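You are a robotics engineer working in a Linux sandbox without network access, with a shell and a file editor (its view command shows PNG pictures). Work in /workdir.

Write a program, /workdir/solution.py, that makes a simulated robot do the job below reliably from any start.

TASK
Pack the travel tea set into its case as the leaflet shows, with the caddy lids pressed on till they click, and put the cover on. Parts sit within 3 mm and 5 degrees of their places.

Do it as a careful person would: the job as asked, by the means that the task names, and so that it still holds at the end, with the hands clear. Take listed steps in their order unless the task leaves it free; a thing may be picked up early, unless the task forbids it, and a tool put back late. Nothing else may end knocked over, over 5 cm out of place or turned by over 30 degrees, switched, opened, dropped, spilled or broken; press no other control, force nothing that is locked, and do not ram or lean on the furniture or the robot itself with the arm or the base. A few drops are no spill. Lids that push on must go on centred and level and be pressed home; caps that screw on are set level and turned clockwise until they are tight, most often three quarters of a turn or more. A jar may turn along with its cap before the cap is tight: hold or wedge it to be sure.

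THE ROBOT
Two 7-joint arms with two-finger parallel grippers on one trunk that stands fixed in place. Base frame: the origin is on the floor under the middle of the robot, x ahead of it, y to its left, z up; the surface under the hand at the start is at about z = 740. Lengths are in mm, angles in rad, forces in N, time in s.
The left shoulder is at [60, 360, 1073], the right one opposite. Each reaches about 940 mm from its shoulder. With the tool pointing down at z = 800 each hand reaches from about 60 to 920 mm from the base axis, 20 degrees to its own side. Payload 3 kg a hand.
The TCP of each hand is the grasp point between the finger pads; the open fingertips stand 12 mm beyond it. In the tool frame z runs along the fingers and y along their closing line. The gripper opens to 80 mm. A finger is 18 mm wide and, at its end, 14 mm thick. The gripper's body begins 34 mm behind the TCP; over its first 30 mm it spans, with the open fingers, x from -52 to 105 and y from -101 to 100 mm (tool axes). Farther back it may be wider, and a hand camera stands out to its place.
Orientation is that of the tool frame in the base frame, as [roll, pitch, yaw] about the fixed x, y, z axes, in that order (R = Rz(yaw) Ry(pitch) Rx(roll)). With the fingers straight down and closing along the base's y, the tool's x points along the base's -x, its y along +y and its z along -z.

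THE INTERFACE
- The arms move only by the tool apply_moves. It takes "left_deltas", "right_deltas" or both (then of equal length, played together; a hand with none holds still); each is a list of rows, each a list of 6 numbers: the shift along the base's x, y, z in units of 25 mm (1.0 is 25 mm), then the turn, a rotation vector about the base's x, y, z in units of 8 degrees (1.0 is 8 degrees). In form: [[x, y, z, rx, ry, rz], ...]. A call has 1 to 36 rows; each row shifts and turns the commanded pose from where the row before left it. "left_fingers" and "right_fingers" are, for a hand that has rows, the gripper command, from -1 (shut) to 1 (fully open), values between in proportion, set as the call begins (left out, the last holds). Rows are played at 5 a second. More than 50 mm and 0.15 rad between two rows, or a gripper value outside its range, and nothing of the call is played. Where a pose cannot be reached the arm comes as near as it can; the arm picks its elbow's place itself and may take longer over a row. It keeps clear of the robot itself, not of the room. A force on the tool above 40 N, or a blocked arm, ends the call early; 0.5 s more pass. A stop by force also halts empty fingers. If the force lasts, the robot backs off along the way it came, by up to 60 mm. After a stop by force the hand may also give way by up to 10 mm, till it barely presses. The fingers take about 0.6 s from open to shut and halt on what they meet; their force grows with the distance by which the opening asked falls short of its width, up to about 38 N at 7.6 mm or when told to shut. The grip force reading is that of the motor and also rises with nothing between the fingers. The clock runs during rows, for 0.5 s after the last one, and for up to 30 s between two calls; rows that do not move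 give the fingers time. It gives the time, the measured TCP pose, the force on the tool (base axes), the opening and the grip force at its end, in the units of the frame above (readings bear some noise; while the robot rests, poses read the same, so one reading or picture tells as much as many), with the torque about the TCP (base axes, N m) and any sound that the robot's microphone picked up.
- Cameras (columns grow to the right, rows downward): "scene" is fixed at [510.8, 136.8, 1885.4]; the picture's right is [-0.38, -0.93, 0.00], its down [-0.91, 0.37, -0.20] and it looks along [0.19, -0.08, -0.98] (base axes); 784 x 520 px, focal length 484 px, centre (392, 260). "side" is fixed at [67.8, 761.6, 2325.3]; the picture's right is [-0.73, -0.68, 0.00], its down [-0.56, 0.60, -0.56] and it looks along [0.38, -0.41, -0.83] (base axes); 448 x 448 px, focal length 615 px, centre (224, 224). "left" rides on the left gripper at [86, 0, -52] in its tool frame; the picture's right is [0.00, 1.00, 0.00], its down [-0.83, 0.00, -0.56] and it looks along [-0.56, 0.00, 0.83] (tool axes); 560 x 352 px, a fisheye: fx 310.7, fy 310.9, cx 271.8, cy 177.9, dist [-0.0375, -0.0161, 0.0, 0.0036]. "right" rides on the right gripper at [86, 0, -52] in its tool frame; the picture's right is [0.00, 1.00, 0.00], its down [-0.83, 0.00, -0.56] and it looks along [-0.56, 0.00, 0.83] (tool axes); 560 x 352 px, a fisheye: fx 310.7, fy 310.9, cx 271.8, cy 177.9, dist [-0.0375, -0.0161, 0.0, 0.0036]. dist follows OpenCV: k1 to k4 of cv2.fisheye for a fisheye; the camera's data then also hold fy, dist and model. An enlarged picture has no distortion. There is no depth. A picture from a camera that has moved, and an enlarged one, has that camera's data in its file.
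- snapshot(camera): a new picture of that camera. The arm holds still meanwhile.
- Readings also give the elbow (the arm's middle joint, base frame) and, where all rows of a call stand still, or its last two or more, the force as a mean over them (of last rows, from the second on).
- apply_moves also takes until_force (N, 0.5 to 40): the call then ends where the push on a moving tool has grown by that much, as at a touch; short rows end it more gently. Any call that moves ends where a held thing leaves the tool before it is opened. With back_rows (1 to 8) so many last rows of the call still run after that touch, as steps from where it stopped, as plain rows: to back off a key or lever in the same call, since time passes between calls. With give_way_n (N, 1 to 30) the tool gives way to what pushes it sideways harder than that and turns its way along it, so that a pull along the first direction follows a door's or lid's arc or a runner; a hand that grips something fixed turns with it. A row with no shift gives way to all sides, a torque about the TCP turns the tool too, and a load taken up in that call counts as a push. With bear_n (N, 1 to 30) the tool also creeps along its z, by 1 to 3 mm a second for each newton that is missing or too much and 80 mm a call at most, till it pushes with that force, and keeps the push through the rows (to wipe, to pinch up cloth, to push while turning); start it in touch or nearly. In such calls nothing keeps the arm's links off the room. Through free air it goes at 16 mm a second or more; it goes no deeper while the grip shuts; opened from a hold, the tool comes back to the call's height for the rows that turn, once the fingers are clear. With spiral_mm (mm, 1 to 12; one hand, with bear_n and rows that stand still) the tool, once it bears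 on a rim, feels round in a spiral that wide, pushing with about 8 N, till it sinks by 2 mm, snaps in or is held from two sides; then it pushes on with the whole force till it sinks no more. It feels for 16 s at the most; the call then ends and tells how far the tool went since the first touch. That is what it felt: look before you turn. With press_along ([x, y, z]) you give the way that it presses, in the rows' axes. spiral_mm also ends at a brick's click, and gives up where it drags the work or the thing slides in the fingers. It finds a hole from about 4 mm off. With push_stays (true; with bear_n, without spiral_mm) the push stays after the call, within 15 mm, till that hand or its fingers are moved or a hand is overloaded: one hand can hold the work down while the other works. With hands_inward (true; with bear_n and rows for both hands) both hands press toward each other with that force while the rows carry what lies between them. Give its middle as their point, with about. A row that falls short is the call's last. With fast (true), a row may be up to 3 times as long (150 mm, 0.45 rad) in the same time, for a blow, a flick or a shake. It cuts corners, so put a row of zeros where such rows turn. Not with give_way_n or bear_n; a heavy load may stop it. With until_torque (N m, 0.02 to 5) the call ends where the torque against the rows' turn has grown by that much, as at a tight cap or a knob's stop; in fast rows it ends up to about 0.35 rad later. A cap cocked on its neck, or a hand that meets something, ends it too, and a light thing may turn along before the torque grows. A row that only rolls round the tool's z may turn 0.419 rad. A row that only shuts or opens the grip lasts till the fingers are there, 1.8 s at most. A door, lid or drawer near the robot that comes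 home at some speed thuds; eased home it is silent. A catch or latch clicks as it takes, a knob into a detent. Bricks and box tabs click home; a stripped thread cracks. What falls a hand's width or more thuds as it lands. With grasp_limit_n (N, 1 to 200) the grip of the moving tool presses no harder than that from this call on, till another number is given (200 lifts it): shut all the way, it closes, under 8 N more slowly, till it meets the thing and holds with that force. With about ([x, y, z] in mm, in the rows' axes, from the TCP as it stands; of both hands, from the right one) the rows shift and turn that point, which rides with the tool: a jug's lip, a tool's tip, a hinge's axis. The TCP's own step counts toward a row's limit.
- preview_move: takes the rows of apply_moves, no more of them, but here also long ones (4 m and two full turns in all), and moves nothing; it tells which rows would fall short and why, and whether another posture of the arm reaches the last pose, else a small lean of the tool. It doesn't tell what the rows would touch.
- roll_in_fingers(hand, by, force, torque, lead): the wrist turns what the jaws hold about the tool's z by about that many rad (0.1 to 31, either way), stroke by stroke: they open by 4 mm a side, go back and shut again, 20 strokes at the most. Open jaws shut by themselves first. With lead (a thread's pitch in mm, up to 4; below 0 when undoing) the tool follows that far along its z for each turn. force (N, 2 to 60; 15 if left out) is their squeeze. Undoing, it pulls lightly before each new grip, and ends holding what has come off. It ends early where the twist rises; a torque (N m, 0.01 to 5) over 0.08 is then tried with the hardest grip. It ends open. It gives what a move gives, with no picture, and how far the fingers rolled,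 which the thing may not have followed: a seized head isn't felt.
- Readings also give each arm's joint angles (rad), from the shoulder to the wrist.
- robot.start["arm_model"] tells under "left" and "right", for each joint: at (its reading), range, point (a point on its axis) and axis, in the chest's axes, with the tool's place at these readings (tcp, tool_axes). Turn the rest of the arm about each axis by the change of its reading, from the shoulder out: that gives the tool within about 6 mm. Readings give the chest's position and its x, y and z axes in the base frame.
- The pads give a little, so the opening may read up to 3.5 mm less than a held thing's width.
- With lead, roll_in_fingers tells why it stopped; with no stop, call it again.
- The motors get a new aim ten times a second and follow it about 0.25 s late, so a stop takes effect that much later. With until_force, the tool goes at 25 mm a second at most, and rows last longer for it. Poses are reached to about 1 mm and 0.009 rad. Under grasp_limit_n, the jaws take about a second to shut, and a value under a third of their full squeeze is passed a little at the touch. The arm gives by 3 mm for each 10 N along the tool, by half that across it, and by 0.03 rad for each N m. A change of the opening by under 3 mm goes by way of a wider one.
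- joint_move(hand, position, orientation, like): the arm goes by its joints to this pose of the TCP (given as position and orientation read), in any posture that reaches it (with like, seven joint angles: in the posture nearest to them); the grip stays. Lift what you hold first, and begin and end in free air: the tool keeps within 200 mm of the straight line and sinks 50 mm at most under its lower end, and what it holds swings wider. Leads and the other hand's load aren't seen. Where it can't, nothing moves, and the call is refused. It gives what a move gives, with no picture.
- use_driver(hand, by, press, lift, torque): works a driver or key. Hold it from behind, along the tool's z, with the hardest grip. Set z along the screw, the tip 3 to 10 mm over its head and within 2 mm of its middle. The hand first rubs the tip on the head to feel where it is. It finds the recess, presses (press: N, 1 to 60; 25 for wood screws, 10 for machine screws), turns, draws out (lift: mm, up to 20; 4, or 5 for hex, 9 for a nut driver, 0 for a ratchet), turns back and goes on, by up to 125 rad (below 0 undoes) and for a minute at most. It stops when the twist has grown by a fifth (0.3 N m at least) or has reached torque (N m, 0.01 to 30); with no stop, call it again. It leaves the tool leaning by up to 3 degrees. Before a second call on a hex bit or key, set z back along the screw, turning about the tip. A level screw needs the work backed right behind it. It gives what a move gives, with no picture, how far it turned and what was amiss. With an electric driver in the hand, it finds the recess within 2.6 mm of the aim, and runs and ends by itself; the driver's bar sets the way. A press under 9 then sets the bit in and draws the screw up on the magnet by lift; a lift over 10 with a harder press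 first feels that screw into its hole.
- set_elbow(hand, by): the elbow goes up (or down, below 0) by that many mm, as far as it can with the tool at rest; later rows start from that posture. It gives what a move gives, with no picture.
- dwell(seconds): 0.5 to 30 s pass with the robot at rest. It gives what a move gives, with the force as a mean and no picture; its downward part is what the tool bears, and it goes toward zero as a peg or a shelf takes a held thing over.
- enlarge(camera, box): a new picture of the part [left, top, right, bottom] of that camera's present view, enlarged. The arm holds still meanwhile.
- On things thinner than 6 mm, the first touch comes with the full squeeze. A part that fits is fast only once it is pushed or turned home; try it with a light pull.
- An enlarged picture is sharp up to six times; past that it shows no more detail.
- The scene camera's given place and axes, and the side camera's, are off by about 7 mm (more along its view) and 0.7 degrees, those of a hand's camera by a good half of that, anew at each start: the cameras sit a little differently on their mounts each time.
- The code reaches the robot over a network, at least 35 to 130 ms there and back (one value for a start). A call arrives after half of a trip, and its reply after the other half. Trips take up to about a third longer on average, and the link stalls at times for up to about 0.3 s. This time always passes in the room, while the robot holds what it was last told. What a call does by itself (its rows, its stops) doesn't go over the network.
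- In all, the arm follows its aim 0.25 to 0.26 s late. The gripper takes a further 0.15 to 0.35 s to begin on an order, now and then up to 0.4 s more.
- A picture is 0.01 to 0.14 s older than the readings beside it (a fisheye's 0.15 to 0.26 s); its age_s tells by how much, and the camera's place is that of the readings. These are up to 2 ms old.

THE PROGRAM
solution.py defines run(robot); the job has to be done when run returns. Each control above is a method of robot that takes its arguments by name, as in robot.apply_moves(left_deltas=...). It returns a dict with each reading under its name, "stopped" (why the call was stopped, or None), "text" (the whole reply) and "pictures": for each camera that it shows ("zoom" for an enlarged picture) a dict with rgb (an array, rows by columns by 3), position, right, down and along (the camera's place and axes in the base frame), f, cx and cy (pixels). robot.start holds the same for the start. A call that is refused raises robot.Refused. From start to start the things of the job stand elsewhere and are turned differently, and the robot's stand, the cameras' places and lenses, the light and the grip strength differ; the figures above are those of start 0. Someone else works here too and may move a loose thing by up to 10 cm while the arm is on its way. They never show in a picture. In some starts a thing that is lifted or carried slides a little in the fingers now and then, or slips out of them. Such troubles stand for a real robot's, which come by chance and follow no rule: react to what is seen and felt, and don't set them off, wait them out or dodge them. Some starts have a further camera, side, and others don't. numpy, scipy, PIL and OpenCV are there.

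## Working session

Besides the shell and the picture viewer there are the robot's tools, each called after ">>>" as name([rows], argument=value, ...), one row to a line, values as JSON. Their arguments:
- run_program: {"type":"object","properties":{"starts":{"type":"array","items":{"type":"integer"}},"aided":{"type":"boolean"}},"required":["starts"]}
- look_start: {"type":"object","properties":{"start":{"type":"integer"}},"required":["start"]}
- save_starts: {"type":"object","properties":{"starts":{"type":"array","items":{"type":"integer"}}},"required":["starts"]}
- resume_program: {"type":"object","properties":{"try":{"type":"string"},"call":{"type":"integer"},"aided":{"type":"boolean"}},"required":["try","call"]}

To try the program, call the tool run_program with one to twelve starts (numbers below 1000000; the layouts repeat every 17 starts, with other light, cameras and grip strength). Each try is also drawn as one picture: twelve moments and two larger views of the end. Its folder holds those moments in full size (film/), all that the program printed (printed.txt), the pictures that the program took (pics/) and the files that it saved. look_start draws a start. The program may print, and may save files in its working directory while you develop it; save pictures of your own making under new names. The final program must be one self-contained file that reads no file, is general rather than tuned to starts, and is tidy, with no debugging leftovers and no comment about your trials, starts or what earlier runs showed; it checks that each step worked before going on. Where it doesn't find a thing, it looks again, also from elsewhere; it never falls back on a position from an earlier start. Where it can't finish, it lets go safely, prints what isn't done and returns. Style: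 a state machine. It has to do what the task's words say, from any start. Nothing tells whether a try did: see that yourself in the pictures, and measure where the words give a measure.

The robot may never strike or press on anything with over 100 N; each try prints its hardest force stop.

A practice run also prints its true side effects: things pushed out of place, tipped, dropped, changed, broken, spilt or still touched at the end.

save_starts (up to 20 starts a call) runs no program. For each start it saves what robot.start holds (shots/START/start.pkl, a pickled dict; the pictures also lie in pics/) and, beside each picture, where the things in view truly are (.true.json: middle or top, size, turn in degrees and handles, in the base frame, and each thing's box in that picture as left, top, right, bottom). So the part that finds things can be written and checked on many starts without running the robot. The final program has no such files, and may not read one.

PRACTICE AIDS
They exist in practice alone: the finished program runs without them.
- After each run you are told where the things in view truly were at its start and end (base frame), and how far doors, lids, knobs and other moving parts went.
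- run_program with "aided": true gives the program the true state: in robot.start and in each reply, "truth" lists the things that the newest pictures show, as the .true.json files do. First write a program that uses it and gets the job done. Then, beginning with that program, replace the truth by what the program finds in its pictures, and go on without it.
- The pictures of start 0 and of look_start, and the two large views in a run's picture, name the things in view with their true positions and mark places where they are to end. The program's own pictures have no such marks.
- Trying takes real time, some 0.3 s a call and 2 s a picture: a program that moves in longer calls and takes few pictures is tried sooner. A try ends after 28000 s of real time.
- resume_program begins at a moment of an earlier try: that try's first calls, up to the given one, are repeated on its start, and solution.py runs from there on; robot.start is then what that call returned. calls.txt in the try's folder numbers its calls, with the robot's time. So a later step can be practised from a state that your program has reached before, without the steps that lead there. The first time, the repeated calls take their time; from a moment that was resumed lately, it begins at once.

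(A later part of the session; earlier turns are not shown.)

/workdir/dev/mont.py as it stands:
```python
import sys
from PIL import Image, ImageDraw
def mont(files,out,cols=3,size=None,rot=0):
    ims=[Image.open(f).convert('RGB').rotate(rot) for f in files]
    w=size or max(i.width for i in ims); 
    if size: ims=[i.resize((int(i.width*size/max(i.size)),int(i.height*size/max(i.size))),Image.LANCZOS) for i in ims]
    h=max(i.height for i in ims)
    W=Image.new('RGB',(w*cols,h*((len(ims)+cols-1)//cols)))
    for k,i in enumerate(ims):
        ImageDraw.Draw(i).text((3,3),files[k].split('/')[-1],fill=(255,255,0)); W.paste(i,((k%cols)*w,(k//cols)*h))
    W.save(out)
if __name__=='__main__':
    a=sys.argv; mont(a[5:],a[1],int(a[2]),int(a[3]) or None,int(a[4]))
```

View /workdir/tmp/a.png

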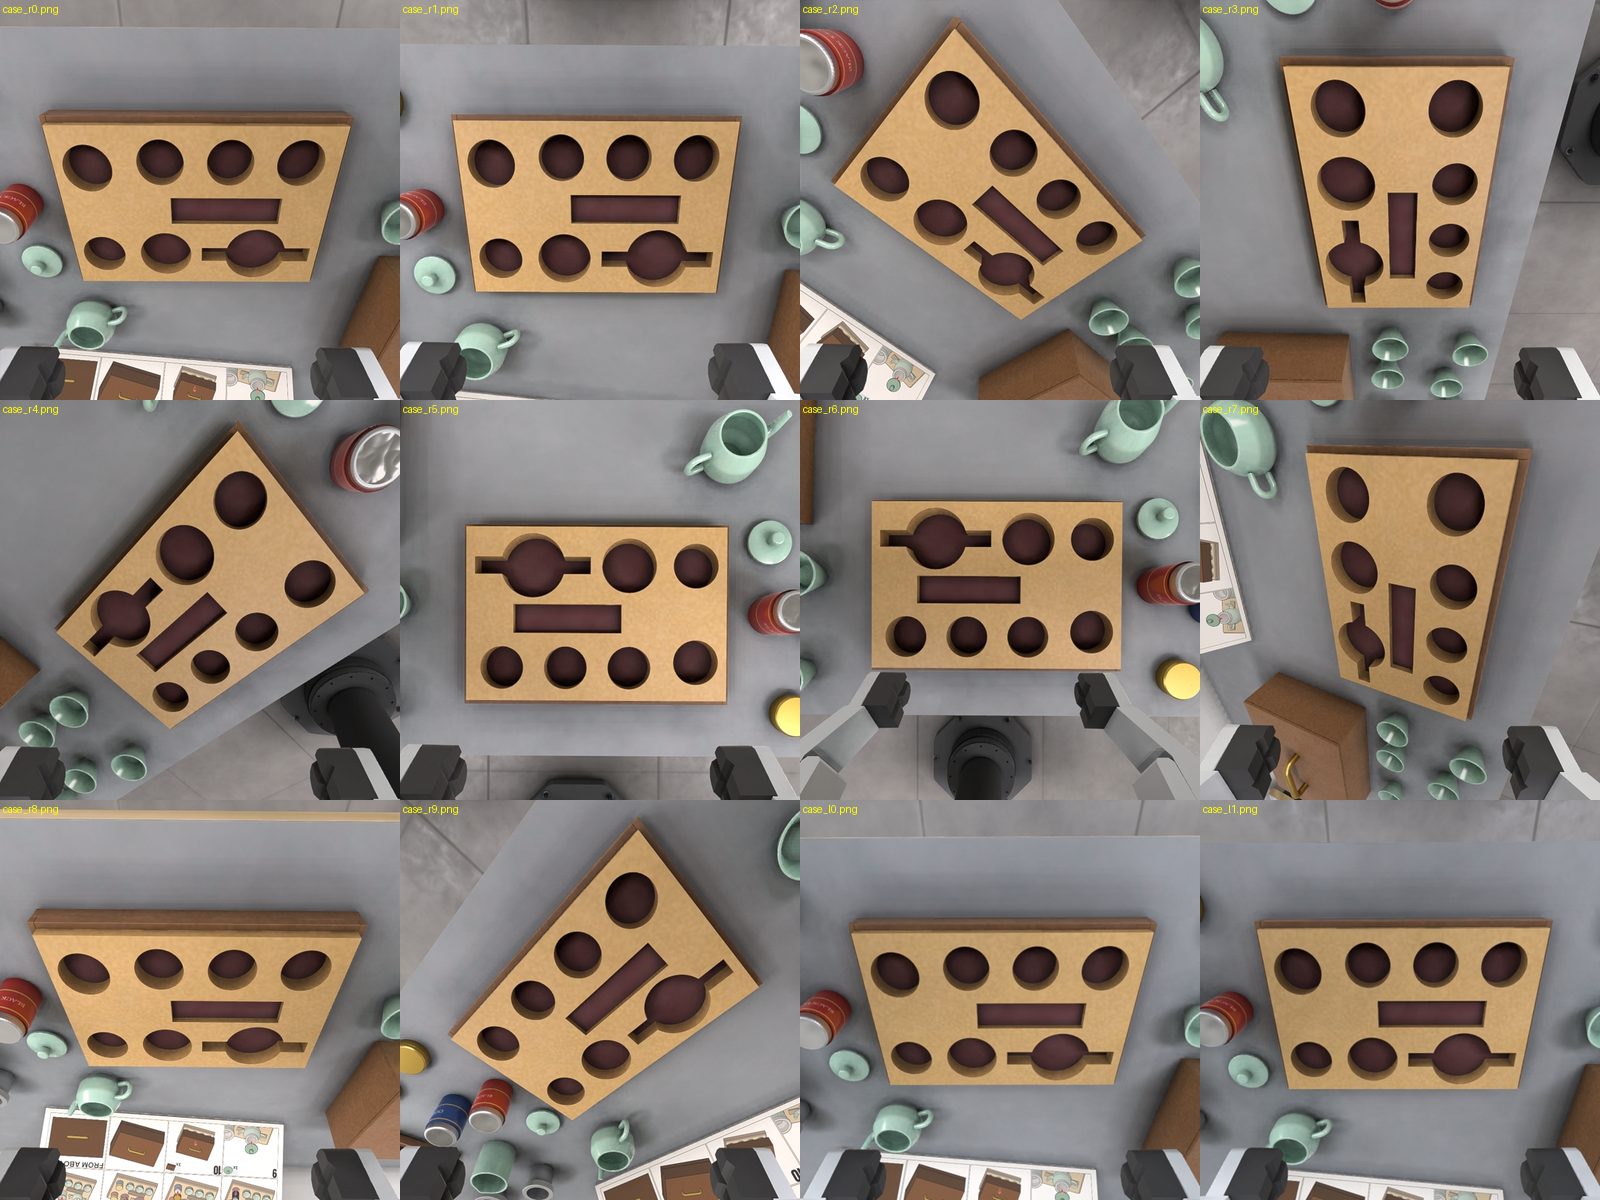

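View /workdir/tmp/b.png

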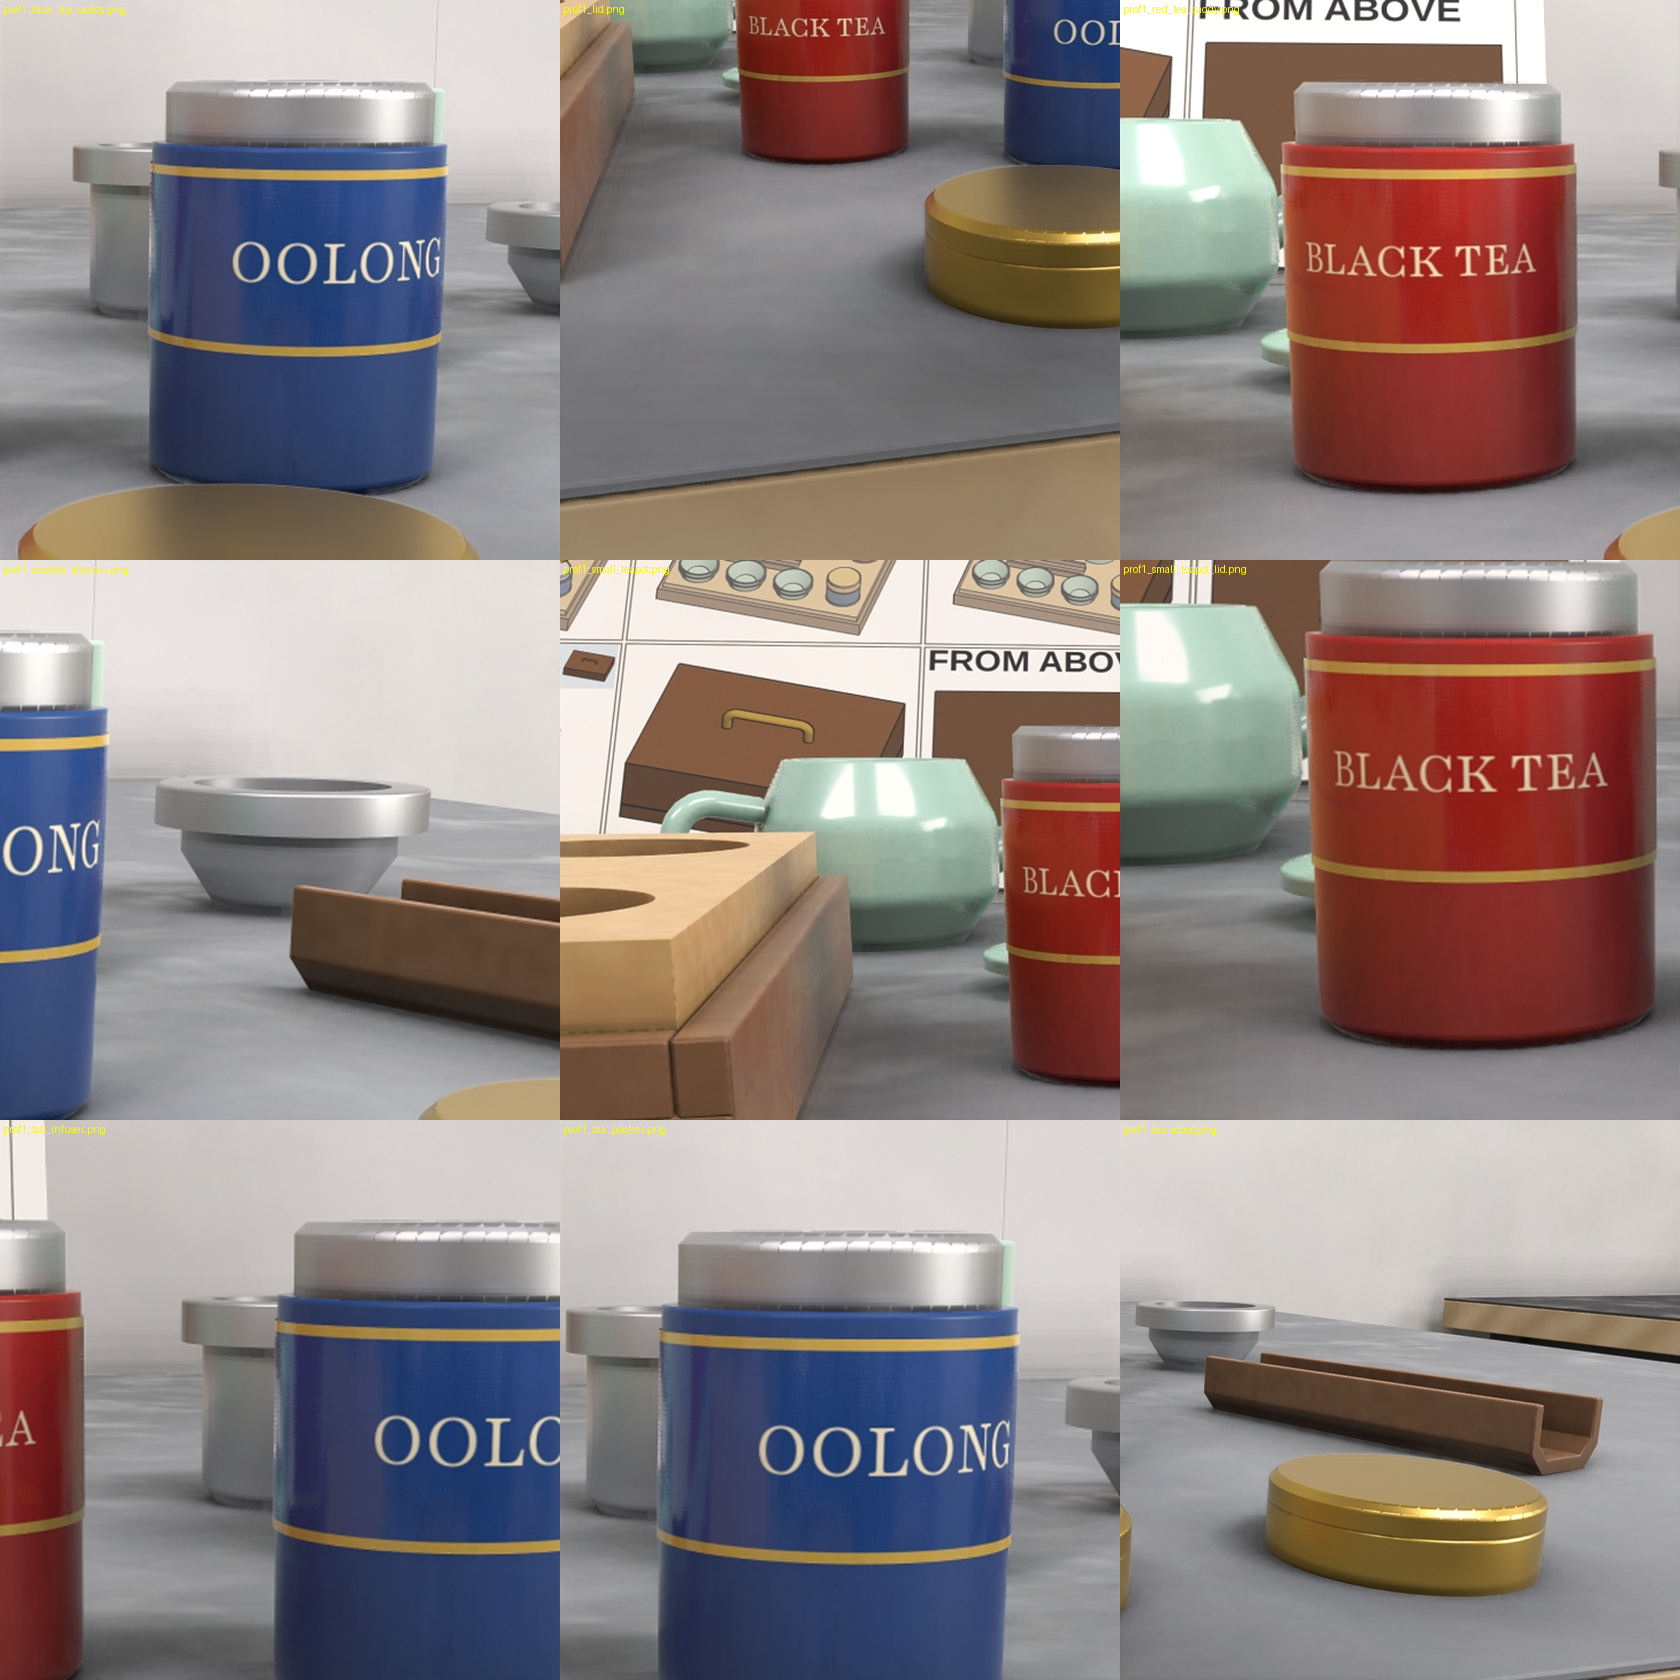

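```bash
cd /workdir; cat > dev/vis0.py <<'E'
import numpy as np, cv2, pickle
from scipy.spatial.transform import Rotation as Rot
from scipy.optimize import least_squares
from scipy.ndimage import map_coordinates, gaussian_filter
class Cam:
    def __init__(s,p,d=np.zeros(6)):
        s.p=p; R=np.array([p['right'],p['down'],p['along']]); U,_,V=np.linalg.svd(R); R=U@V
        s.R=Rot.from_rotvec(d[3:6]).as_matrix()@R; s.o=np.array(p['position'])+R.T@d[:3]
    def proj(s,P):
        c=(np.asarray(P)-s.o)@s.R.T; p=s.p
        if p.get('model')=='fisheye':
            r=np.hypot(c[...,0],c[...,1])+1e-9; th=np.arctan2(r,c[...,2]); k=p['dist']
            td=th*(1+k[0]*th**2+k[1]*th**4+k[2]*th**6+k[3]*th**8)
            return np.stack([p['cx']+p['f']*td*c[...,0]/r,p['cy']+p['fy']*td*c[...,1]/r],-1)+OFF
        return np.stack([p['cx']+p['f']*c[...,0]/c[...,2],p['cy']+p['f']*c[...,1]/c[...,2]],-1)+OFF
    def ray(s,uv):
        uv=np.asarray(uv,float)-OFF; p=s.p
        return np.stack([(uv[...,0]-p['cx'])/p['f'],(uv[...,1]-p['cy'])/p['f'],np.ones(uv.shape[:-1])],-1)@s.R
    def on_z(s,uv,z):
        d=s.ray(uv); return s.o+d*((z-s.o[2])/d[...,2])[...,None]
OFF=-0.5
def search(img,uv,n,w):
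    t=np.arange(-w-1,w+1.01,.5); S=uv[:,None]+t[None,:,None]*n[:,None]
    v=np.stack([map_coordinates(img[...,c],[S[...,1],S[...,0]],order=1,mode='nearest') for c in range(3)],-1)
    g=np.linalg.norm(v[:,4:]-v[:,:-4],axis=-1); t=t[2:-2]
    k=np.clip(g.argmax(1),1,len(t)-2); i=np.arange(len(k)); a,b,c=g[i,k-1],g[i,k],g[i,k+1]
    off=t[k]+.5*np.clip(.5*(a-c)/(a-2*b+c-1e-9),-1,1)
    ins=(uv[:,0]>3)&(uv[:,1]>3)&(uv[:,0]<img.shape[1]-4)&(uv[:,1]<img.shape[0]-4)
    return off,b*ins
E
cat > dev/calib0.py <<'E'
import sys; sys.path.insert(0,'/workdir/dev')
from vis0 import *
import vis0
log=pickle.load(open('/workdir/runs/004_start1/log.pkl','rb'))
V=[l for l in log if l['name'].startswith('case_') and l['name']!='case_side' and (l['name'].endswith('_f')==(len(sys.argv)>1))]
G=np.array([135,90, -97.5,-56,22, -31,-56,22, 35,-56,22, 102,-50,23, 102,50,23, 34,50,28, -66,50,33, -85,26,-20,10, -126,-6,8.5],float)
def model(g):
    P=[];T=[]
    def seg(a,b,n):
        s=np.linspace(.06,.94,n)[:,None]; a=np.array(a);b=np.array(b); P.append(a+s*(b-a)); T.append(np.tile((b-a)/np.linalg.norm(b-a),(n,1)))
    def rect(x0,x1,y0,y1,n,m): seg([x0,y0],[x1,y0],n);seg([x0,y1],[x1,y1],n);seg([x0,y0],[x0,y1],m);seg([x1,y0],[x1,y1],m)
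    rect(-g[0],g[0],-g[1],g[1],20,14)
    for i in range(7):
        x,y,r=g[2+3*i:5+3*i]; a=np.linspace(0,2*np.pi,24,endpoint=False)
        if i==6: a=a[abs(np.sin(a))>.4]
        P.append(np.c_[x+r*np.cos(a),y+r*np.sin(a)]); T.append(np.c_[-np.sin(a),np.cos(a)])
    rect(*g[23:27],10,4)
    rect(g[27],-101,g[21]-g[29],g[21]+g[29],4,3); P.pop();T.pop()
    rect(g[28],-31,g[21]-g[29],g[21]+g[29],4,3); P.pop();T.pop()
    P=np.vstack(P);T=np.vstack(T); return np.c_[P,0*P[:,0]],np.c_[T,0*P[:,0]]
def world(x):
    P,T=model(x[18:]); R=Rot.from_euler('xyz',[x[16],x[17],x[15]]).as_matrix(); return P@R.T+x[12:15],T@R.T
x=np.r_[np.zeros(12),741,-70,776,-np.pi/2,0,0,G]
cam=lambda x,l:Cam(l['pic'],x[:6] if l['pic']['camera']=='right' else x[6:12])
for it,w in enumerate([9,7,4,2.5,2,1.5]):
    P,T=world(x); obs=[]
    for l in V:
        c=cam(x,l); uv=c.proj(P); t=c.proj(P+.1*T)-uv; n=np.c_[-t[:,1],t[:,0]]; n/=np.linalg.norm(n,axis=1)[:,None]
        off,s=search(gaussian_filter(l['pic']['rgb'].astype(float),(.6,.6,0)),uv,n,w); ok=s>20
        obs.append((ok,(uv+off[:,None]*n)[ok],n[ok]))
    free=np.arange(len(x)) if it>1 else np.arange(16)
    def full(y): z=x.copy(); z[free]=y; return z
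    def res(y,parts=False):
        z=full(y); P,T=world(z); r=[((cam(z,l).proj(P[ok])-e)*n).sum(1) for l,(ok,e,n) in zip(V,obs)]
        return r if parts else np.concatenate(r)
    s=least_squares(res,x[free],loss='cauchy',f_scale=.3 if it>1 else 1.,x_scale='jac'); x=full(s.x)
print([(l['name'],round(float(np.median(abs(r))),2)) for l,r in zip(V,res(s.x,True))])
np.set_printoptions(precision=2,suppress=True,linewidth=150)
print('right',x[:3],np.degrees(x[3:6]),'left',x[6:9],np.degrees(x[9:12]));print(x[12:15],np.degrees(x[15:18])); print(x[18:20],x[20:41].reshape(7,3),x[41:])
if len(sys.argv)==1: np.save('/workdir/tmp/cal1.npy',x)
E
python3 dev/calib0.py; python3 dev/calib0.py f
```

```text
[('case_r0', 0.14), ('case_r1', 0.34), ('case_r2', 0.09), ('case_r3', 0.13), ('case_r4', 0.43), ('case_r5', 0.23), ('case_r6', 0.08), ('case_r7', 0.08), ('case_r8', 0.2), ('case_r9', 0.11), ('case_l0', 0.36), ('case_l1', 0.31), ('case_l2', 0.14), ('case_l3', 0.61), ('case_l4', 0.26)]
right [ 2.9  -1.87  0.27] [ 0.23 -0.07  0.31] left [ 0.35 -3.42 -5.27] [-0.25  0.56 -0.04]
[741.35 -70.24 775.99] [-89.98  -0.02  -0.16]
[135.54  90.47] [[-98.32 -56.14  22.14]
 [-32.03 -56.12  22.11]
 [ 34.24 -56.08  22.11]
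 [103.42 -50.04  23.12]
 [103.37  50.3   23.1 ]
 [ 34.16  50.28  28.21]
 [-66.19  50.29  33.25]] [ -86.15   26.03  -19.84    9.93 -126.36   -6.1     8.89]
[('case_r0_f', 0.11), ('case_r1_f', 0.13), ('case_r2_f', 0.1), ('case_r3_f', 0.12), ('case_r4_f', 0.31), ('case_r5_f', 0.17), ('case_r6_f', 0.18), ('case_r7_f', 0.13), ('case_r8_f', 0.23), ('case_r9_f', 0.1), ('case_l0_f', 0.21), ('case_l1_f', 0.14), ('case_l2_f', 0.13), ('case_l3_f', 0.28), ('case_l4_f', 0.16)]
right [ 3.16 -1.77  1.3 ] [ 0.24 -0.08  0.26] left [ 0.05 -3.5  -4.02] [-0.23  0.46 -0.09]
[741.33 -70.25 775.7 ] [-90.04  -0.    -0.16]
[135.13  90.21] [[-98.03 -55.89  21.95]
 [-31.94 -55.87  21.9 ]
 [ 34.09 -55.84  21.9 ]
 [103.05 -49.84  22.91]
 [103.03  50.16  22.89]
 [ 34.03  50.17  28.02]
 [-66.02  50.18  33.04]] [ -85.58   25.68  -19.67    9.81 -125.87   -6.16    8.8 ]
```

```bash
cd /workdir; cat > dev/calib1.py <<'E'
import sys; sys.argv=sys.argv[:1]
exec(open('/workdir/dev/calib0.py').read().split("x=np.r_[np.zeros(12)")[0])
G=np.array([135,90, -98,-56,22, -32,-56,22, 34,-56,22, 103,-50,23, 103,50,23, 34,50,28, -66,50,33, -86,26,-20,10, -126,-6,9],float)
x=np.load('/workdir/tmp/cal1.npy'); x[18:]=G; x[16:18]=0
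np.set_printoptions(precision=2,suppress=True,linewidth=150)
P,T=world(x)
for l in [l for l in log if l['name'].startswith('case_') and l['name']!='case_side']:
    d0=x[:6] if l['pic']['camera']=='right' else x[6:12]; d=d0.copy()
    for w in [3,1.5,1.5]:
        c=Cam(l['pic'],d); uv=c.proj(P); t=c.proj(P+.1*T)-uv; n=np.c_[-t[:,1],t[:,0]]; n/=np.linalg.norm(n,axis=1)[:,None]
        off,s=search(gaussian_filter(l['pic']['rgb'].astype(float),(.6,.6,0)),uv,n,w); ok=s>20; e=uv+off[:,None]*n
        r=least_squares(lambda d:((Cam(l['pic'],d).proj(P)-e)*n).sum(1)[ok],d,loss='cauchy',f_scale=.2,x_scale='jac'); d=r.x
    c0=Cam(l['pic'],d0); c=Cam(l['pic'],d); ctr=x[12:15]
    h=l['pic']['camera']; Rt=Rot.from_euler('xyz',l['state'][h+'_orientation']).as_matrix(); cn=Cam(l['pic'])
    print(l['name'].ljust(10),'%.2f'%np.median(abs(r.fun)),d[:3],np.degrees(d[3:]),'shift of case',c0.o+c0.R.T@c.R@(ctr-c.o)-ctr,'mount',Rt.T@(cn.o-l['state'][h+'_position']),l['pic']['age_s'])
E
python3 dev/calib1.py
```

```text
case_r0    0.09 [ 2.33 -1.38  1.36] [ 0.1  -0.16  0.23] shift of case [-0.37  0.02  1.  ] mount [ 86.2    0.23 -51.9 ] 0.214
case_r0_f  0.10 [ 2.62 -1.67  1.17] [ 0.23 -0.17  0.27] shift of case [-0.64 -0.31  0.66] mount [ 86.3    0.23 -52.  ] 0.192
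case_r1    0.10 [ 2.22 -2.    2.57] [ 0.17 -0.22  0.25] shift of case [-0.27 -0.17  2.31] mount [ 85.9    0.18 -52.27] 0.216
case_r1_f  0.14 [ 3.07 -0.85  1.17] [ 0.06 -0.1   0.27] shift of case [-0.32 -0.34  0.77] mount [ 86.01  -0.12 -51.93] 0.208
case_r2    0.10 [ 2.56 -2.29  1.36] [ 0.3  -0.13  0.28] shift of case [-0.39 -0.44  0.96] mount [ 86.21  -0.03 -51.94] 0.223
case_r2_f  0.10 [ 2.83 -1.77  0.98] [ 0.25 -0.16  0.25] shift of case [-0.07 -0.74  0.49] mount [ 86.14  -0.1  -51.84] 0.194
case_r3    0.10 [ 2.93 -2.59  1.34] [ 0.37 -0.07  0.27] shift of case [ 0.07 -0.7   0.9 ] mount [ 86.6    0.1  -52.07] 0.205
case_r3_f  0.11 [ 3.03 -2.65  0.98] [ 0.44 -0.13  0.29] shift of case [ 0.46 -0.78  0.45] mount [ 86.6    0.1  -52.07] 0.203
case_r4    0.10 [ 3.26 -2.64  1.34] [ 0.44 -0.02  0.25] shift of case [ 0.62 -0.63  0.86] mount [ 86.69  -0.04 -51.72] 0.207
case_r4_f  0.10 [ 3.55 -2.2   1.24] [ 0.43 -0.03  0.26] shift of case [ 1.09 -0.56  0.65] mount [ 86.69  -0.04 -51.72] 0.219
case_r5    0.10 [ 3.6  -2.28  1.46] [0.32 0.04 0.29] shift of case [0.09 0.11 1.23] mount [ 86.57  -0.08 -52.07] 0.223
case_r5_f  0.12 [ 4.83 -1.53  1.36] [0.24 0.18 0.26] shift of case [0.38 0.56 1.08] mount [ 86.57  -0.08 -52.07] 0.195
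case_r6    0.08 [ 3.35 -1.85  1.16] [0.24 0.07 0.28] shift of case [ 0.04 -0.11  0.89] mount [ 86.37   0.22 -51.6 ] 0.217
case_r6_f  0.13 [ 4.13 -1.16  1.18] [0.13 0.18 0.29] shift of case [0.29 0.23 0.86] mount [ 86.43   0.22 -51.68] 0.213
case_r7    0.12 [ 3.34 -2.66  1.35] [ 0.39 -0.    0.24] shift of case [-0.28 -0.63  0.91] mount [ 86.35  -0.48 -51.88] 0.191
case_r7_f  0.13 [ 3.35 -2.41  1.  ] [ 0.39 -0.06  0.25] shift of case [ 0.19 -0.68  0.63] mount [ 86.35  -0.44 -51.79] 0.213
case_r8    0.07 [ 2.66 -1.74  1.65] [ 0.15 -0.09  0.21] shift of case [-0.8   0.09  1.12] mount [ 86.22   0.11 -52.  ] 0.195
case_r8_f  0.10 [ 2.63 -1.96  1.4 ] [ 0.24 -0.14  0.19] shift of case [-0.82 -0.19  0.79] mount [ 86.22   0.11 -52.  ] 0.207
case_r9    0.09 [ 2.89 -1.59  1.49] [ 0.13 -0.08  0.25] shift of case [-0.35  0.25  1.14] mount [ 86.37   0.19 -51.83] 0.198
case_r9_f  0.12 [ 2.78 -1.51  1.38] [ 0.19 -0.16  0.26] shift of case [-0.81  0.21  0.84] mount [ 86.44   0.12 -51.83] 0.206
case_l0    0.08 [-2.   -2.8  -4.22] [-0.33  0.22 -0.16] shift of case [-0.67  0.31  0.76] mount [ 86.4    0.04 -50.6 ] 0.22
case_l0_f  0.14 [-1.62 -3.   -4.31] [-0.26  0.22 -0.14] shift of case [-0.85 -0.06  0.57] mount [ 86.4    0.04 -50.8 ] 0.225
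case_l1    0.09 [-1.97 -3.16 -4.06] [-0.3   0.22 -0.14] shift of case [-0.53  0.34  1.04] mount [ 86.26  -0.41 -50.76] 0.228
case_l1_f  0.13 [-1.67 -3.27 -4.35] [-0.24  0.17 -0.12] shift of case [-0.57 -0.26  0.73] mount [ 86.28  -0.31 -50.96] 0.226
case_l2    0.09 [-0.72 -3.1  -3.61] [-0.35  0.39 -0.09] shift of case [0.01 0.7  1.49] mount [ 86.2   -0.37 -50.68] 0.212
case_l2_f  0.20 [-0.51 -2.72 -3.91] [-0.35  0.38 -0.07] shift of case [-0.24  0.82  1.04] mount [ 86.2   -0.37 -50.58] 0.23
case_l3    0.09 [-0.85 -4.4  -4.06] [-0.19  0.39 -0.1 ] shift of case [-0.64 -0.19  1.23] mount [ 85.63  -0.1  -51.23] 0.226
case_l3_f  0.18 [ 0.45 -2.85 -4.18] [-0.39  0.56 -0.09] shift of case [-0.24  0.17  1.03] mount [ 85.62  -0.   -51.23] 0.234
case_l4    0.12 [-0.73 -3.41 -3.5 ] [-0.32  0.35 -0.14] shift of case [-0.77  0.69  1.44] mount [ 85.82  -0.6  -50.8 ] 0.209
case_l4_f  0.16 [-0.7  -3.4  -3.57] [-0.25  0.29 -0.13] shift of case [-0.98  0.95  1.09] mount [ 85.92  -0.6  -50.8 ] 0.208
```

```bash
cd /workdir; cat > dev/fk0.py <<'E'
import pickle, numpy as np
from scipy.spatial.transform import Rotation as Rot
np.set_printoptions(precision=2,suppress=True,linewidth=150)
log=pickle.load(open('/workdir/runs/004_start1/log.pkl','rb')); S=pickle.load(open('/workdir/shots/1/start.pkl','rb'))
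def fk(m,q):
    R=np.eye(3); t=np.zeros(3)
    for i in range(7):
        a=np.array(m['axis'][i]); a=a/np.linalg.norm(a); p=np.array(m['point'][i]); Ri=Rot.from_rotvec(a*(q[i]-m['at'][i])).as_matrix()
        t=t+R@(p-Ri@p); R=R@Ri
    return R@m['tcp']+t+[0,0,1073],R@np.array(m['tool_axes']).T
seen=set()
for l in log:
    h=l['pic']['camera']; q=l['state'][h+'_joint angles']
    if tuple(np.round(q,1)) in seen: continue
    seen.add(tuple(np.round(q,1)))
    p,R=fk(S['arm_model'][h],q); Rm=Rot.from_euler('xyz',l['state'][h+'_orientation']).as_matrix()
    Rc=np.array([l['pic'][k] for k in('right','down','along')])
    CAMR=np.array([[0,1,0],[-.8269,0,-.5624],[-.5624,0,.8269]])
    print(l['name'].ljust(22),p-l['state'][h+'_position'],np.degrees(Rot.from_matrix(R@Rm.T).as_rotvec()),np.degrees(Rot.from_matrix(Rc.T@CAMR@Rm.T).as_rotvec()), l['pic']['position']-l['state'][h+'_position']-Rm@[86.35,0,-51.9 if h=='right' else -50.8])
for s in range(17):
    S=pickle.load(open(f'/workdir/shots/{s}/start.pkl','rb'))
    print(s,[ (Rot.from_euler('xyz',S[h+'_orientation']).as_matrix().T@(S['pictures'][h]['position']-S[h+'_position']),S['pictures'][h]['f']) for h in('left','right')], np.array(S['arm_model']['left']['tcp'])+S['chest position']-S['left_position'])
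E
python3 dev/fk0.py
```

```text
case_r0                [ 0.27 -0.41  0.02] [ 0.03  0.01 -0.11] [-0.08 -0.01 -0.07] [0.15 0.23 0.  ]
case_r1                [ 0.41 -0.65  0.6 ] [-0.07 -0.09 -0.03] [-0.12 -0.05 -0.  ] [0.54 0.18 0.23]
case_r2                [ 0.58 -0.89 -0.59] [-0.1   0.01 -0.05] [-0.12 -0.02 -0.05] [0.12 0.08 0.04]
case_r3                [-0.26  1.32  0.5 ] [ 0.   -0.14  0.05] [-0.14 -0.09 -0.03] [-0.1  -0.25  0.17]
case_r4                [ 0.18 -0.8   0.36] [-0.1  -0.03 -0.01] [-0.12 -0.04  0.  ] [ 0.29 -0.21 -0.13]
case_r5                [-0.71  0.27 -0.86] [-0.04  0.13  0.07] [-0.05  0.02  0.01] [0.09 0.08 0.26]
case_r6                [-0.26  0.02 -0.65] [0.06 0.08 0.05] [-0.06  0.04  0.01] [ 0.19 -0.22 -0.24]
case_r7                [ 0.79 -0.41  0.38] [ 0.02 -0.07 -0.05] [-0.17 -0.05  0.04] [0.45 0.   0.18]
case_r8                [ 0.04  0.32 -0.  ] [ 0.02  0.02 -0.09] [-0.12  0.03 -0.05] [0.1  0.11 0.13]
case_r9                [-0.32  0.66 -0.38] [-0.1   0.    0.09] [-0.15 -0.03  0.02] [ 0.12  0.15 -0.07]
prof0                  [ 0.17 -0.36  0.24] [ 0.05 -0.02 -0.03] [-0.08 -0.04  0.04] [-0.01 -0.27  0.01]
prof1                  [-0.36 -0.03 -0.29] [ 0.06  0.05 -0.13] [-0.09 -0.02 -0.07] [-0.06  0.46  0.03]
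prof2                  [-0.19 -0.82 -0.32] [ 0.01  0.01 -0.09] [-0.07 -0.08 -0.06] [ 0.3  -0.35 -0.05]
prof3                  [0.49 0.33 0.75] [-0.09 -0.05 -0.03] [-0.14 -0.03 -0.06] [0.36 0.03 0.03]
top_small_teapot       [-0.22 -0.02  0.  ] [0.   0.04 0.08] [-0.05 -0.02  0.06] [0.41 0.08 0.15]
top_tall_infuser       [-0.21 -0.   -0.97] [-0.03  0.07 -0.01] [-0.09 -0.1  -0.06] [0.16 0.15 0.19]
top_small_teapot_lid   [0.23 0.89 0.36] [0.05 0.08 0.04] [-0.11  0.03 -0.02] [ 0.49  0.05 -0.04]
top_tea_pitcher        [ 0.    0.06 -0.1 ] [ 0.05  0.02 -0.09] [-0.11  0.02 -0.01] [-0.05  0.04  0.06]
top_shallow_strainer   [-0.1  -0.98  0.01] [ 0.06  0.   -0.15] [-0.11 -0.03 -0.14] [-0.16 -1.21 -0.25]
top_red_tea_caddy      [-0.4   0.05 -0.79] [-0.11  0.04  0.04] [-0.11 -0.04 -0.02] [-0.08  0.16  0.03]
top_blue_tea_caddy     [-0.07  0.08  0.28] [-0.01 -0.09  0.02] [-0.11 -0.11  0.  ] [0.14 0.11 0.31]
top_lid                [-0.31  0.17 -0.19] [-0.01 -0.02  0.01] [-0.09 -0.06 -0.05] [-0.09 -0.12  0.05]
case_l0                [ 0.02  0.37 -0.21] [0.02 0.08 0.13] [-0.06 -0.02  0.03] [-0.05  0.04 -0.2 ]
case_l1                [ 0.08 -0.28  0.26] [ 0.03 -0.09  0.01] [-0.08 -0.08  0.01] [ 0.09 -0.41 -0.05]
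case_l2                [0.34 0.62 0.72] [ 0.01 -0.1   0.03] [-0.09 -0.05  0.02] [-0.37 -0.15 -0.13]
case_l3                [-0.83 -0.68 -0.32] [ 0.08  0.   -0.09] [-0.09 -0.06  0.03] [-0.84  0.09 -0.05]
case_l4                [ 0.43 -0.19  0.63] [-0.04 -0.12  0.07] [-0.08 -0.11  0.02] [-0.54 -0.53 -0.25]
cup_top                [ 0.1  -0.23 -0.02] [ 0.06 -0.06 -0.05] [-0.06 -0.06 -0.04] [ 0.5  -0.13 -0.06]
cup_mid                [-0.26  0.82 -0.61] [0.02 0.08 0.05] [-0.1  -0.02 -0.05] [-0.19 -0.06 -0.09]
cup_side               [0.21 0.62 0.21] [ 0.13 -0.04 -0.02] [-0.08 -0.04  0.  ] [-0.86 -0.02 -0.18]
cover_mid              [ 0.22 -0.11  0.27] [-0.08 -0.04  0.03] [-0.12 -0.08  0.03] [-0.15 -0.31 -0.19]
0 [(array([ 86.4 ,  -0.28, -51.4 ]), 310.7), (array([ 86.3 ,   0.17, -52.  ]), 310.7)] [-0.1 -0.2  0.1]
1 [(array([ 86.7 ,  -0.26, -50.7 ]), 310.7), (array([ 86.4 ,   0.13, -52.3 ]), 310.7)] [-0.2  0.1  0.2]
2 [(array([ 86.4 ,  -0.07, -50.9 ]), 310.7), (array([ 86.2 ,   0.23, -52.2 ]), 310.7)] [0.2 0.  0. ]
3 [(array([ 86.5 ,  -0.07, -51.3 ]), 310.7), (array([ 86.3 ,  -0.13, -52.  ]), 310.7)] [0.1 0.  0.1]
4 [(array([ 86.2 ,  -0.17, -51.3 ]), 310.7), (array([ 86.2 ,  -0.17, -52.3 ]), 310.7)] [ 0.  -0.4  0. ]
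5 [(array([ 86.5 ,   0.03, -51.3 ]), 310.7), (array([ 86.4 ,   0.13, -51.7 ]), 310.7)] [0.2 0.  0.2]
6 [(array([ 86.4 ,   0.23, -51.  ]), 310.7), (array([ 86.5 ,   0.02, -51.7 ]), 310.7)] [0.  0.2 0. ]
7 [(array([ 86.5,  -0.1, -51.1]), 310.7), (array([ 86.7,  -0. , -51.8]), 310.7)] [-0.1 -0.1  0.2]
8 [(array([ 86.5 ,  -0.07, -50.8 ]), 310.7), (array([ 86.5,  -0.1, -52. ]), 310.7)] [-0.1 -0.1  0. ]
9 [(array([ 86.6 ,   0.11, -51.1 ]), 310.7), (array([ 86.4,  -0.2, -51.9]), 310.7)] [-0.3  0.1 -0.1]
10 [(array([ 86.5 ,  -0.27, -50.9 ]), 310.7), (array([ 86.5 ,   0.03, -51.6 ]), 310.7)] [0.  0.  0.1]
11 [(array([ 86.4,   0.1, -51.1]), 310.7), (array([ 86.7 ,   0.02, -52.1 ]), 310.7)] [0.1 0.1 0.4]
12 [(array([ 86.5 ,   0.23, -51.1 ]), 310.7), (array([ 86.5 ,   0.01, -52.2 ]), 310.7)] [-0.3  0.1 -0.2]
13 [(array([ 86.6 ,  -0.13, -51.  ]), 310.7), (array([ 86.6 ,   0.03, -52.2 ]), 310.7)] [-0.3  0.1 -0.1]
14 [(array([ 86.5 ,  -0.13, -51.2 ]), 310.7), (array([ 86.4 ,  -0.02, -52.2 ]), 310.7)] [0.  0.1 0.1]
15 [(array([ 86.2,  -0.2, -51.1]), 310.7), (array([ 86.4 ,   0.02, -51.9 ]), 310.7)] [ 0.1  0.  -0.4]
16 [(array([ 86.3 ,  -0.06, -51.1 ]), 310.7), (array([ 86.6 ,  -0.12, -52.2 ]), 310.7)] [0.  0.2 0.2]
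```

```bash
cd /workdir; cat > dev/calib2.py <<'E'
import sys; sys.argv=sys.argv[:1]
exec(open('/workdir/dev/calib0.py').read().split("x=np.r_[np.zeros(12)")[0])
G=np.array([135,90, -98,-56,22, -32,-56,22, 34,-56,22, 103,-50,23, 103,50,23, 34,50,28, -66,50,33, -86,26,-20,10, -126,-6,9],float)
x=np.load('/workdir/tmp/cal1.npy'); x[18:]=G; x[16:18]=0
np.set_printoptions(precision=2,suppress=True,linewidth=150)
P,T=world(x); P0,_=model(G)
obs=[]
for l in [l for l in log if l['name'].startswith('case_') and l['name']!='case_side']:
    d0=x[:6] if l['pic']['camera']=='right' else x[6:12]; d=d0.copy()
    for w in [3,1.5,1.5]:
        c=Cam(l['pic'],d); uv=c.proj(P); t=c.proj(P+.1*T)-uv; n=np.c_[-t[:,1],t[:,0]]; n/=np.linalg.norm(n,axis=1)[:,None]
        off,s=search(gaussian_filter(l['pic']['rgb'].astype(float),(.6,.6,0)),uv,n,w); ok=s>20; e=uv+off[:,None]*n
        r=least_squares(lambda d:((Cam(l['pic'],d).proj(P)-e)*n).sum(1)[ok],d,loss='cauchy',f_scale=.2,x_scale='jac'); d=r.x
    ok[ok]=abs(r.fun)<.5
    obs.append((l,ok,e[ok],n[ok]))
for h in ['right','left']:
  for fish in [False,True]:
    for extra in [[],[10,11],[12],[13,14],[10,11,12,13,14]]:
        O=[o for o in obs if o[0]['pic']['camera']==h and o[0]['name'].endswith('_f')==fish]
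        z0=np.r_[x[:6] if h=='right' else x[6:12],x[12:16],0,0,1,0,0]; free=list(range(10))+extra
        def res(y,parts=False):
            z=z0.copy(); z[free]=y
            Pw=P0@Rot.from_euler('xyz',[z[10],z[11],z[9]]).as_matrix().T+z[6:9]
            r=[((Cam(dict(l['pic'],f=l['pic']['f']*z[12]),z[:6]).proj(Pw[ok])+z[13:15]-e)*n).sum(1) for l,ok,e,n in O]
            return r if parts else np.concatenate(r)
        s=least_squares(res,z0[free],x_scale='jac'); z=z0.copy(); z[free]=s.x
        print(h,fish,'rms %.3f'%np.sqrt(np.mean(s.fun**2)),z[:3],np.degrees(z[3:6]),z[6:9],np.degrees(z[9:12]),'%.4f'%z[12],z[13:], np.array([np.sqrt(np.mean(r**2)) for r in res(s.x,True)]) if not extra else '')
E
python3 dev/calib2.py
```

```text
right False rms 0.293 [ 2.89 -2.22  1.51] [ 0.28 -0.06  0.2 ] [741.55 -70.36 775.96] [-90.05   0.     0.  ] 1.0000 [0. 0.] [0.21 0.47 0.24 0.25 0.37 0.26 0.26 0.22 0.28 0.27]
right False rms 0.277 [ 2.55 -2.23  1.52] [ 0.28 -0.15  0.57] [741.54 -70.31 775.95] [-89.69   0.1   -0.18] 1.0000 [0. 0.] 
right False rms 0.289 [ 2.9  -2.28  0.56] [ 0.29 -0.06  0.2 ] [741.56 -70.36 775.93] [-90.04   0.     0.  ] 1.0034 [0. 0.] 
right False rms 0.291 [ 3.17 -1.96  1.41] [ 0.31 -0.07  0.16] [741.55 -70.35 776.  ] [-90.1   0.    0. ] 1.0000 [0.51 0.54] 
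right False rms 0.270 [ 2.59 -1.97  0.36] [ 0.31 -0.16  0.58] [741.55 -70.31 775.95] [-89.68   0.07  -0.2 ] 1.0038 [0.09 0.61] 
right True rms 0.236 [ 3.15 -2.19  1.26] [ 0.33 -0.06  0.13] [741.56 -70.32 775.89] [-90.12   0.     0.  ] 1.0000 [0. 0.] [0.21 0.22 0.18 0.22 0.28 0.24 0.26 0.2  0.27 0.25]
right True rms 0.229 [ 2.84 -2.17  1.29] [ 0.32 -0.15  0.47] [741.55 -70.26 775.87] [-89.8    0.06  -0.17] 1.0000 [0. 0.] 
right True rms 0.236 [ 3.15 -2.2   1.26] [ 0.33 -0.06  0.13] [741.56 -70.32 775.89] [-90.12   0.     0.  ] 1.0000 [0. 0.] 
right True rms 0.235 [ 3.26 -2.19  1.26] [ 0.37 -0.39  0.13] [741.55 -70.32 775.89] [-90.11   0.     0.  ] 1.0000 [1.84 0.19] 
right True rms 0.227 [ 2.96 -2.17  1.29] [ 0.35 -0.5   0.47] [741.55 -70.26 775.87] [-89.78   0.06  -0.17] 1.0000 [1.96 0.13] 
left False rms 0.204 [-0.87 -3.52 -3.62] [-0.3   0.42 -0.31] [741.11 -70.23 775.59] [-90.19   0.     0.  ] 1.0000 [0. 0.] [0.22 0.17 0.21 0.2  0.22]
left False rms 0.197 [-1.08 -3.81 -3.7 ] [-0.25  0.37 -0.13] [741.09 -70.19 775.61] [-90.02   0.03  -0.12] 1.0000 [0. 0.] 
left False rms 0.202 [-0.87 -3.47 -2.9 ] [-0.31  0.42 -0.31] [741.1  -70.24 775.66] [-90.18   0.     0.  ] 0.9974 [0. 0.] 
left False rms 0.195 [-0.81 -3.26 -3.8 ] [-0.16  0.39 -0.28] [741.11 -70.23 775.57] [-90.16   0.     0.  ] 1.0000 [0.24 1.49] 
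left False rms 0.190 [-1.06 -3.45 -4.04] [-0.12  0.36 -0.1 ] [741.1  -70.21 775.57] [-89.99  -0.    -0.11] 1.0007 [0.06 1.49] 
left True rms 0.236 [-0.47 -3.53 -3.46] [-0.27  0.42 -0.31] [741.26 -70.32 775.28] [-90.21   0.     0.  ] 1.0000 [0. 0.] [0.23 0.22 0.25 0.23 0.24]
left True rms 0.233 [-0.74 -3.71 -3.5 ] [-0.23  0.35 -0.03] [741.26 -70.29 775.28] [-89.95  -0.05  -0.15] 1.0000 [0. 0.] 
left True rms 0.235 [-0.47 -3.72 -3.32] [-0.24  0.42 -0.3 ] [741.26 -70.33 775.29] [-90.2   0.    0. ] 0.9993 [0. 0.] 
left True rms 0.236 [-0.4  -3.63 -3.46] [-0.5   0.23 -0.31] [741.27 -70.32 775.28] [-90.2   0.    0. ] 1.0000 [ 1.02 -1.31] 
left True rms 0.231 [-0.66 -3.93 -3.37] [-0.35  0.14 -0.01] [741.26 -70.3  775.29] [-89.92  -0.05  -0.15] 0.9993 [ 1.16 -0.8 ] 
```

```bash
cd /workdir/runs/004_start1; python3 ../../dev/mont.py ../../tmp/b.png 4 420 180 prof3_small_teapot.png prof3_tall_infuser.png prof3_tea_pitcher.png prof3_shallow_strainer.png prof2_small_teapot.png prof2_small_teapot_lid.png prof2_tea_pitcher.png prof2_tea_scoop.png top_small_teapot.png top_tall_infuser.png top_small_teapot_lid.png top_tea_pitcher.png cup_top.png cup_side.png cover_side.png handle_mid.png
```

```text
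(no output)
```

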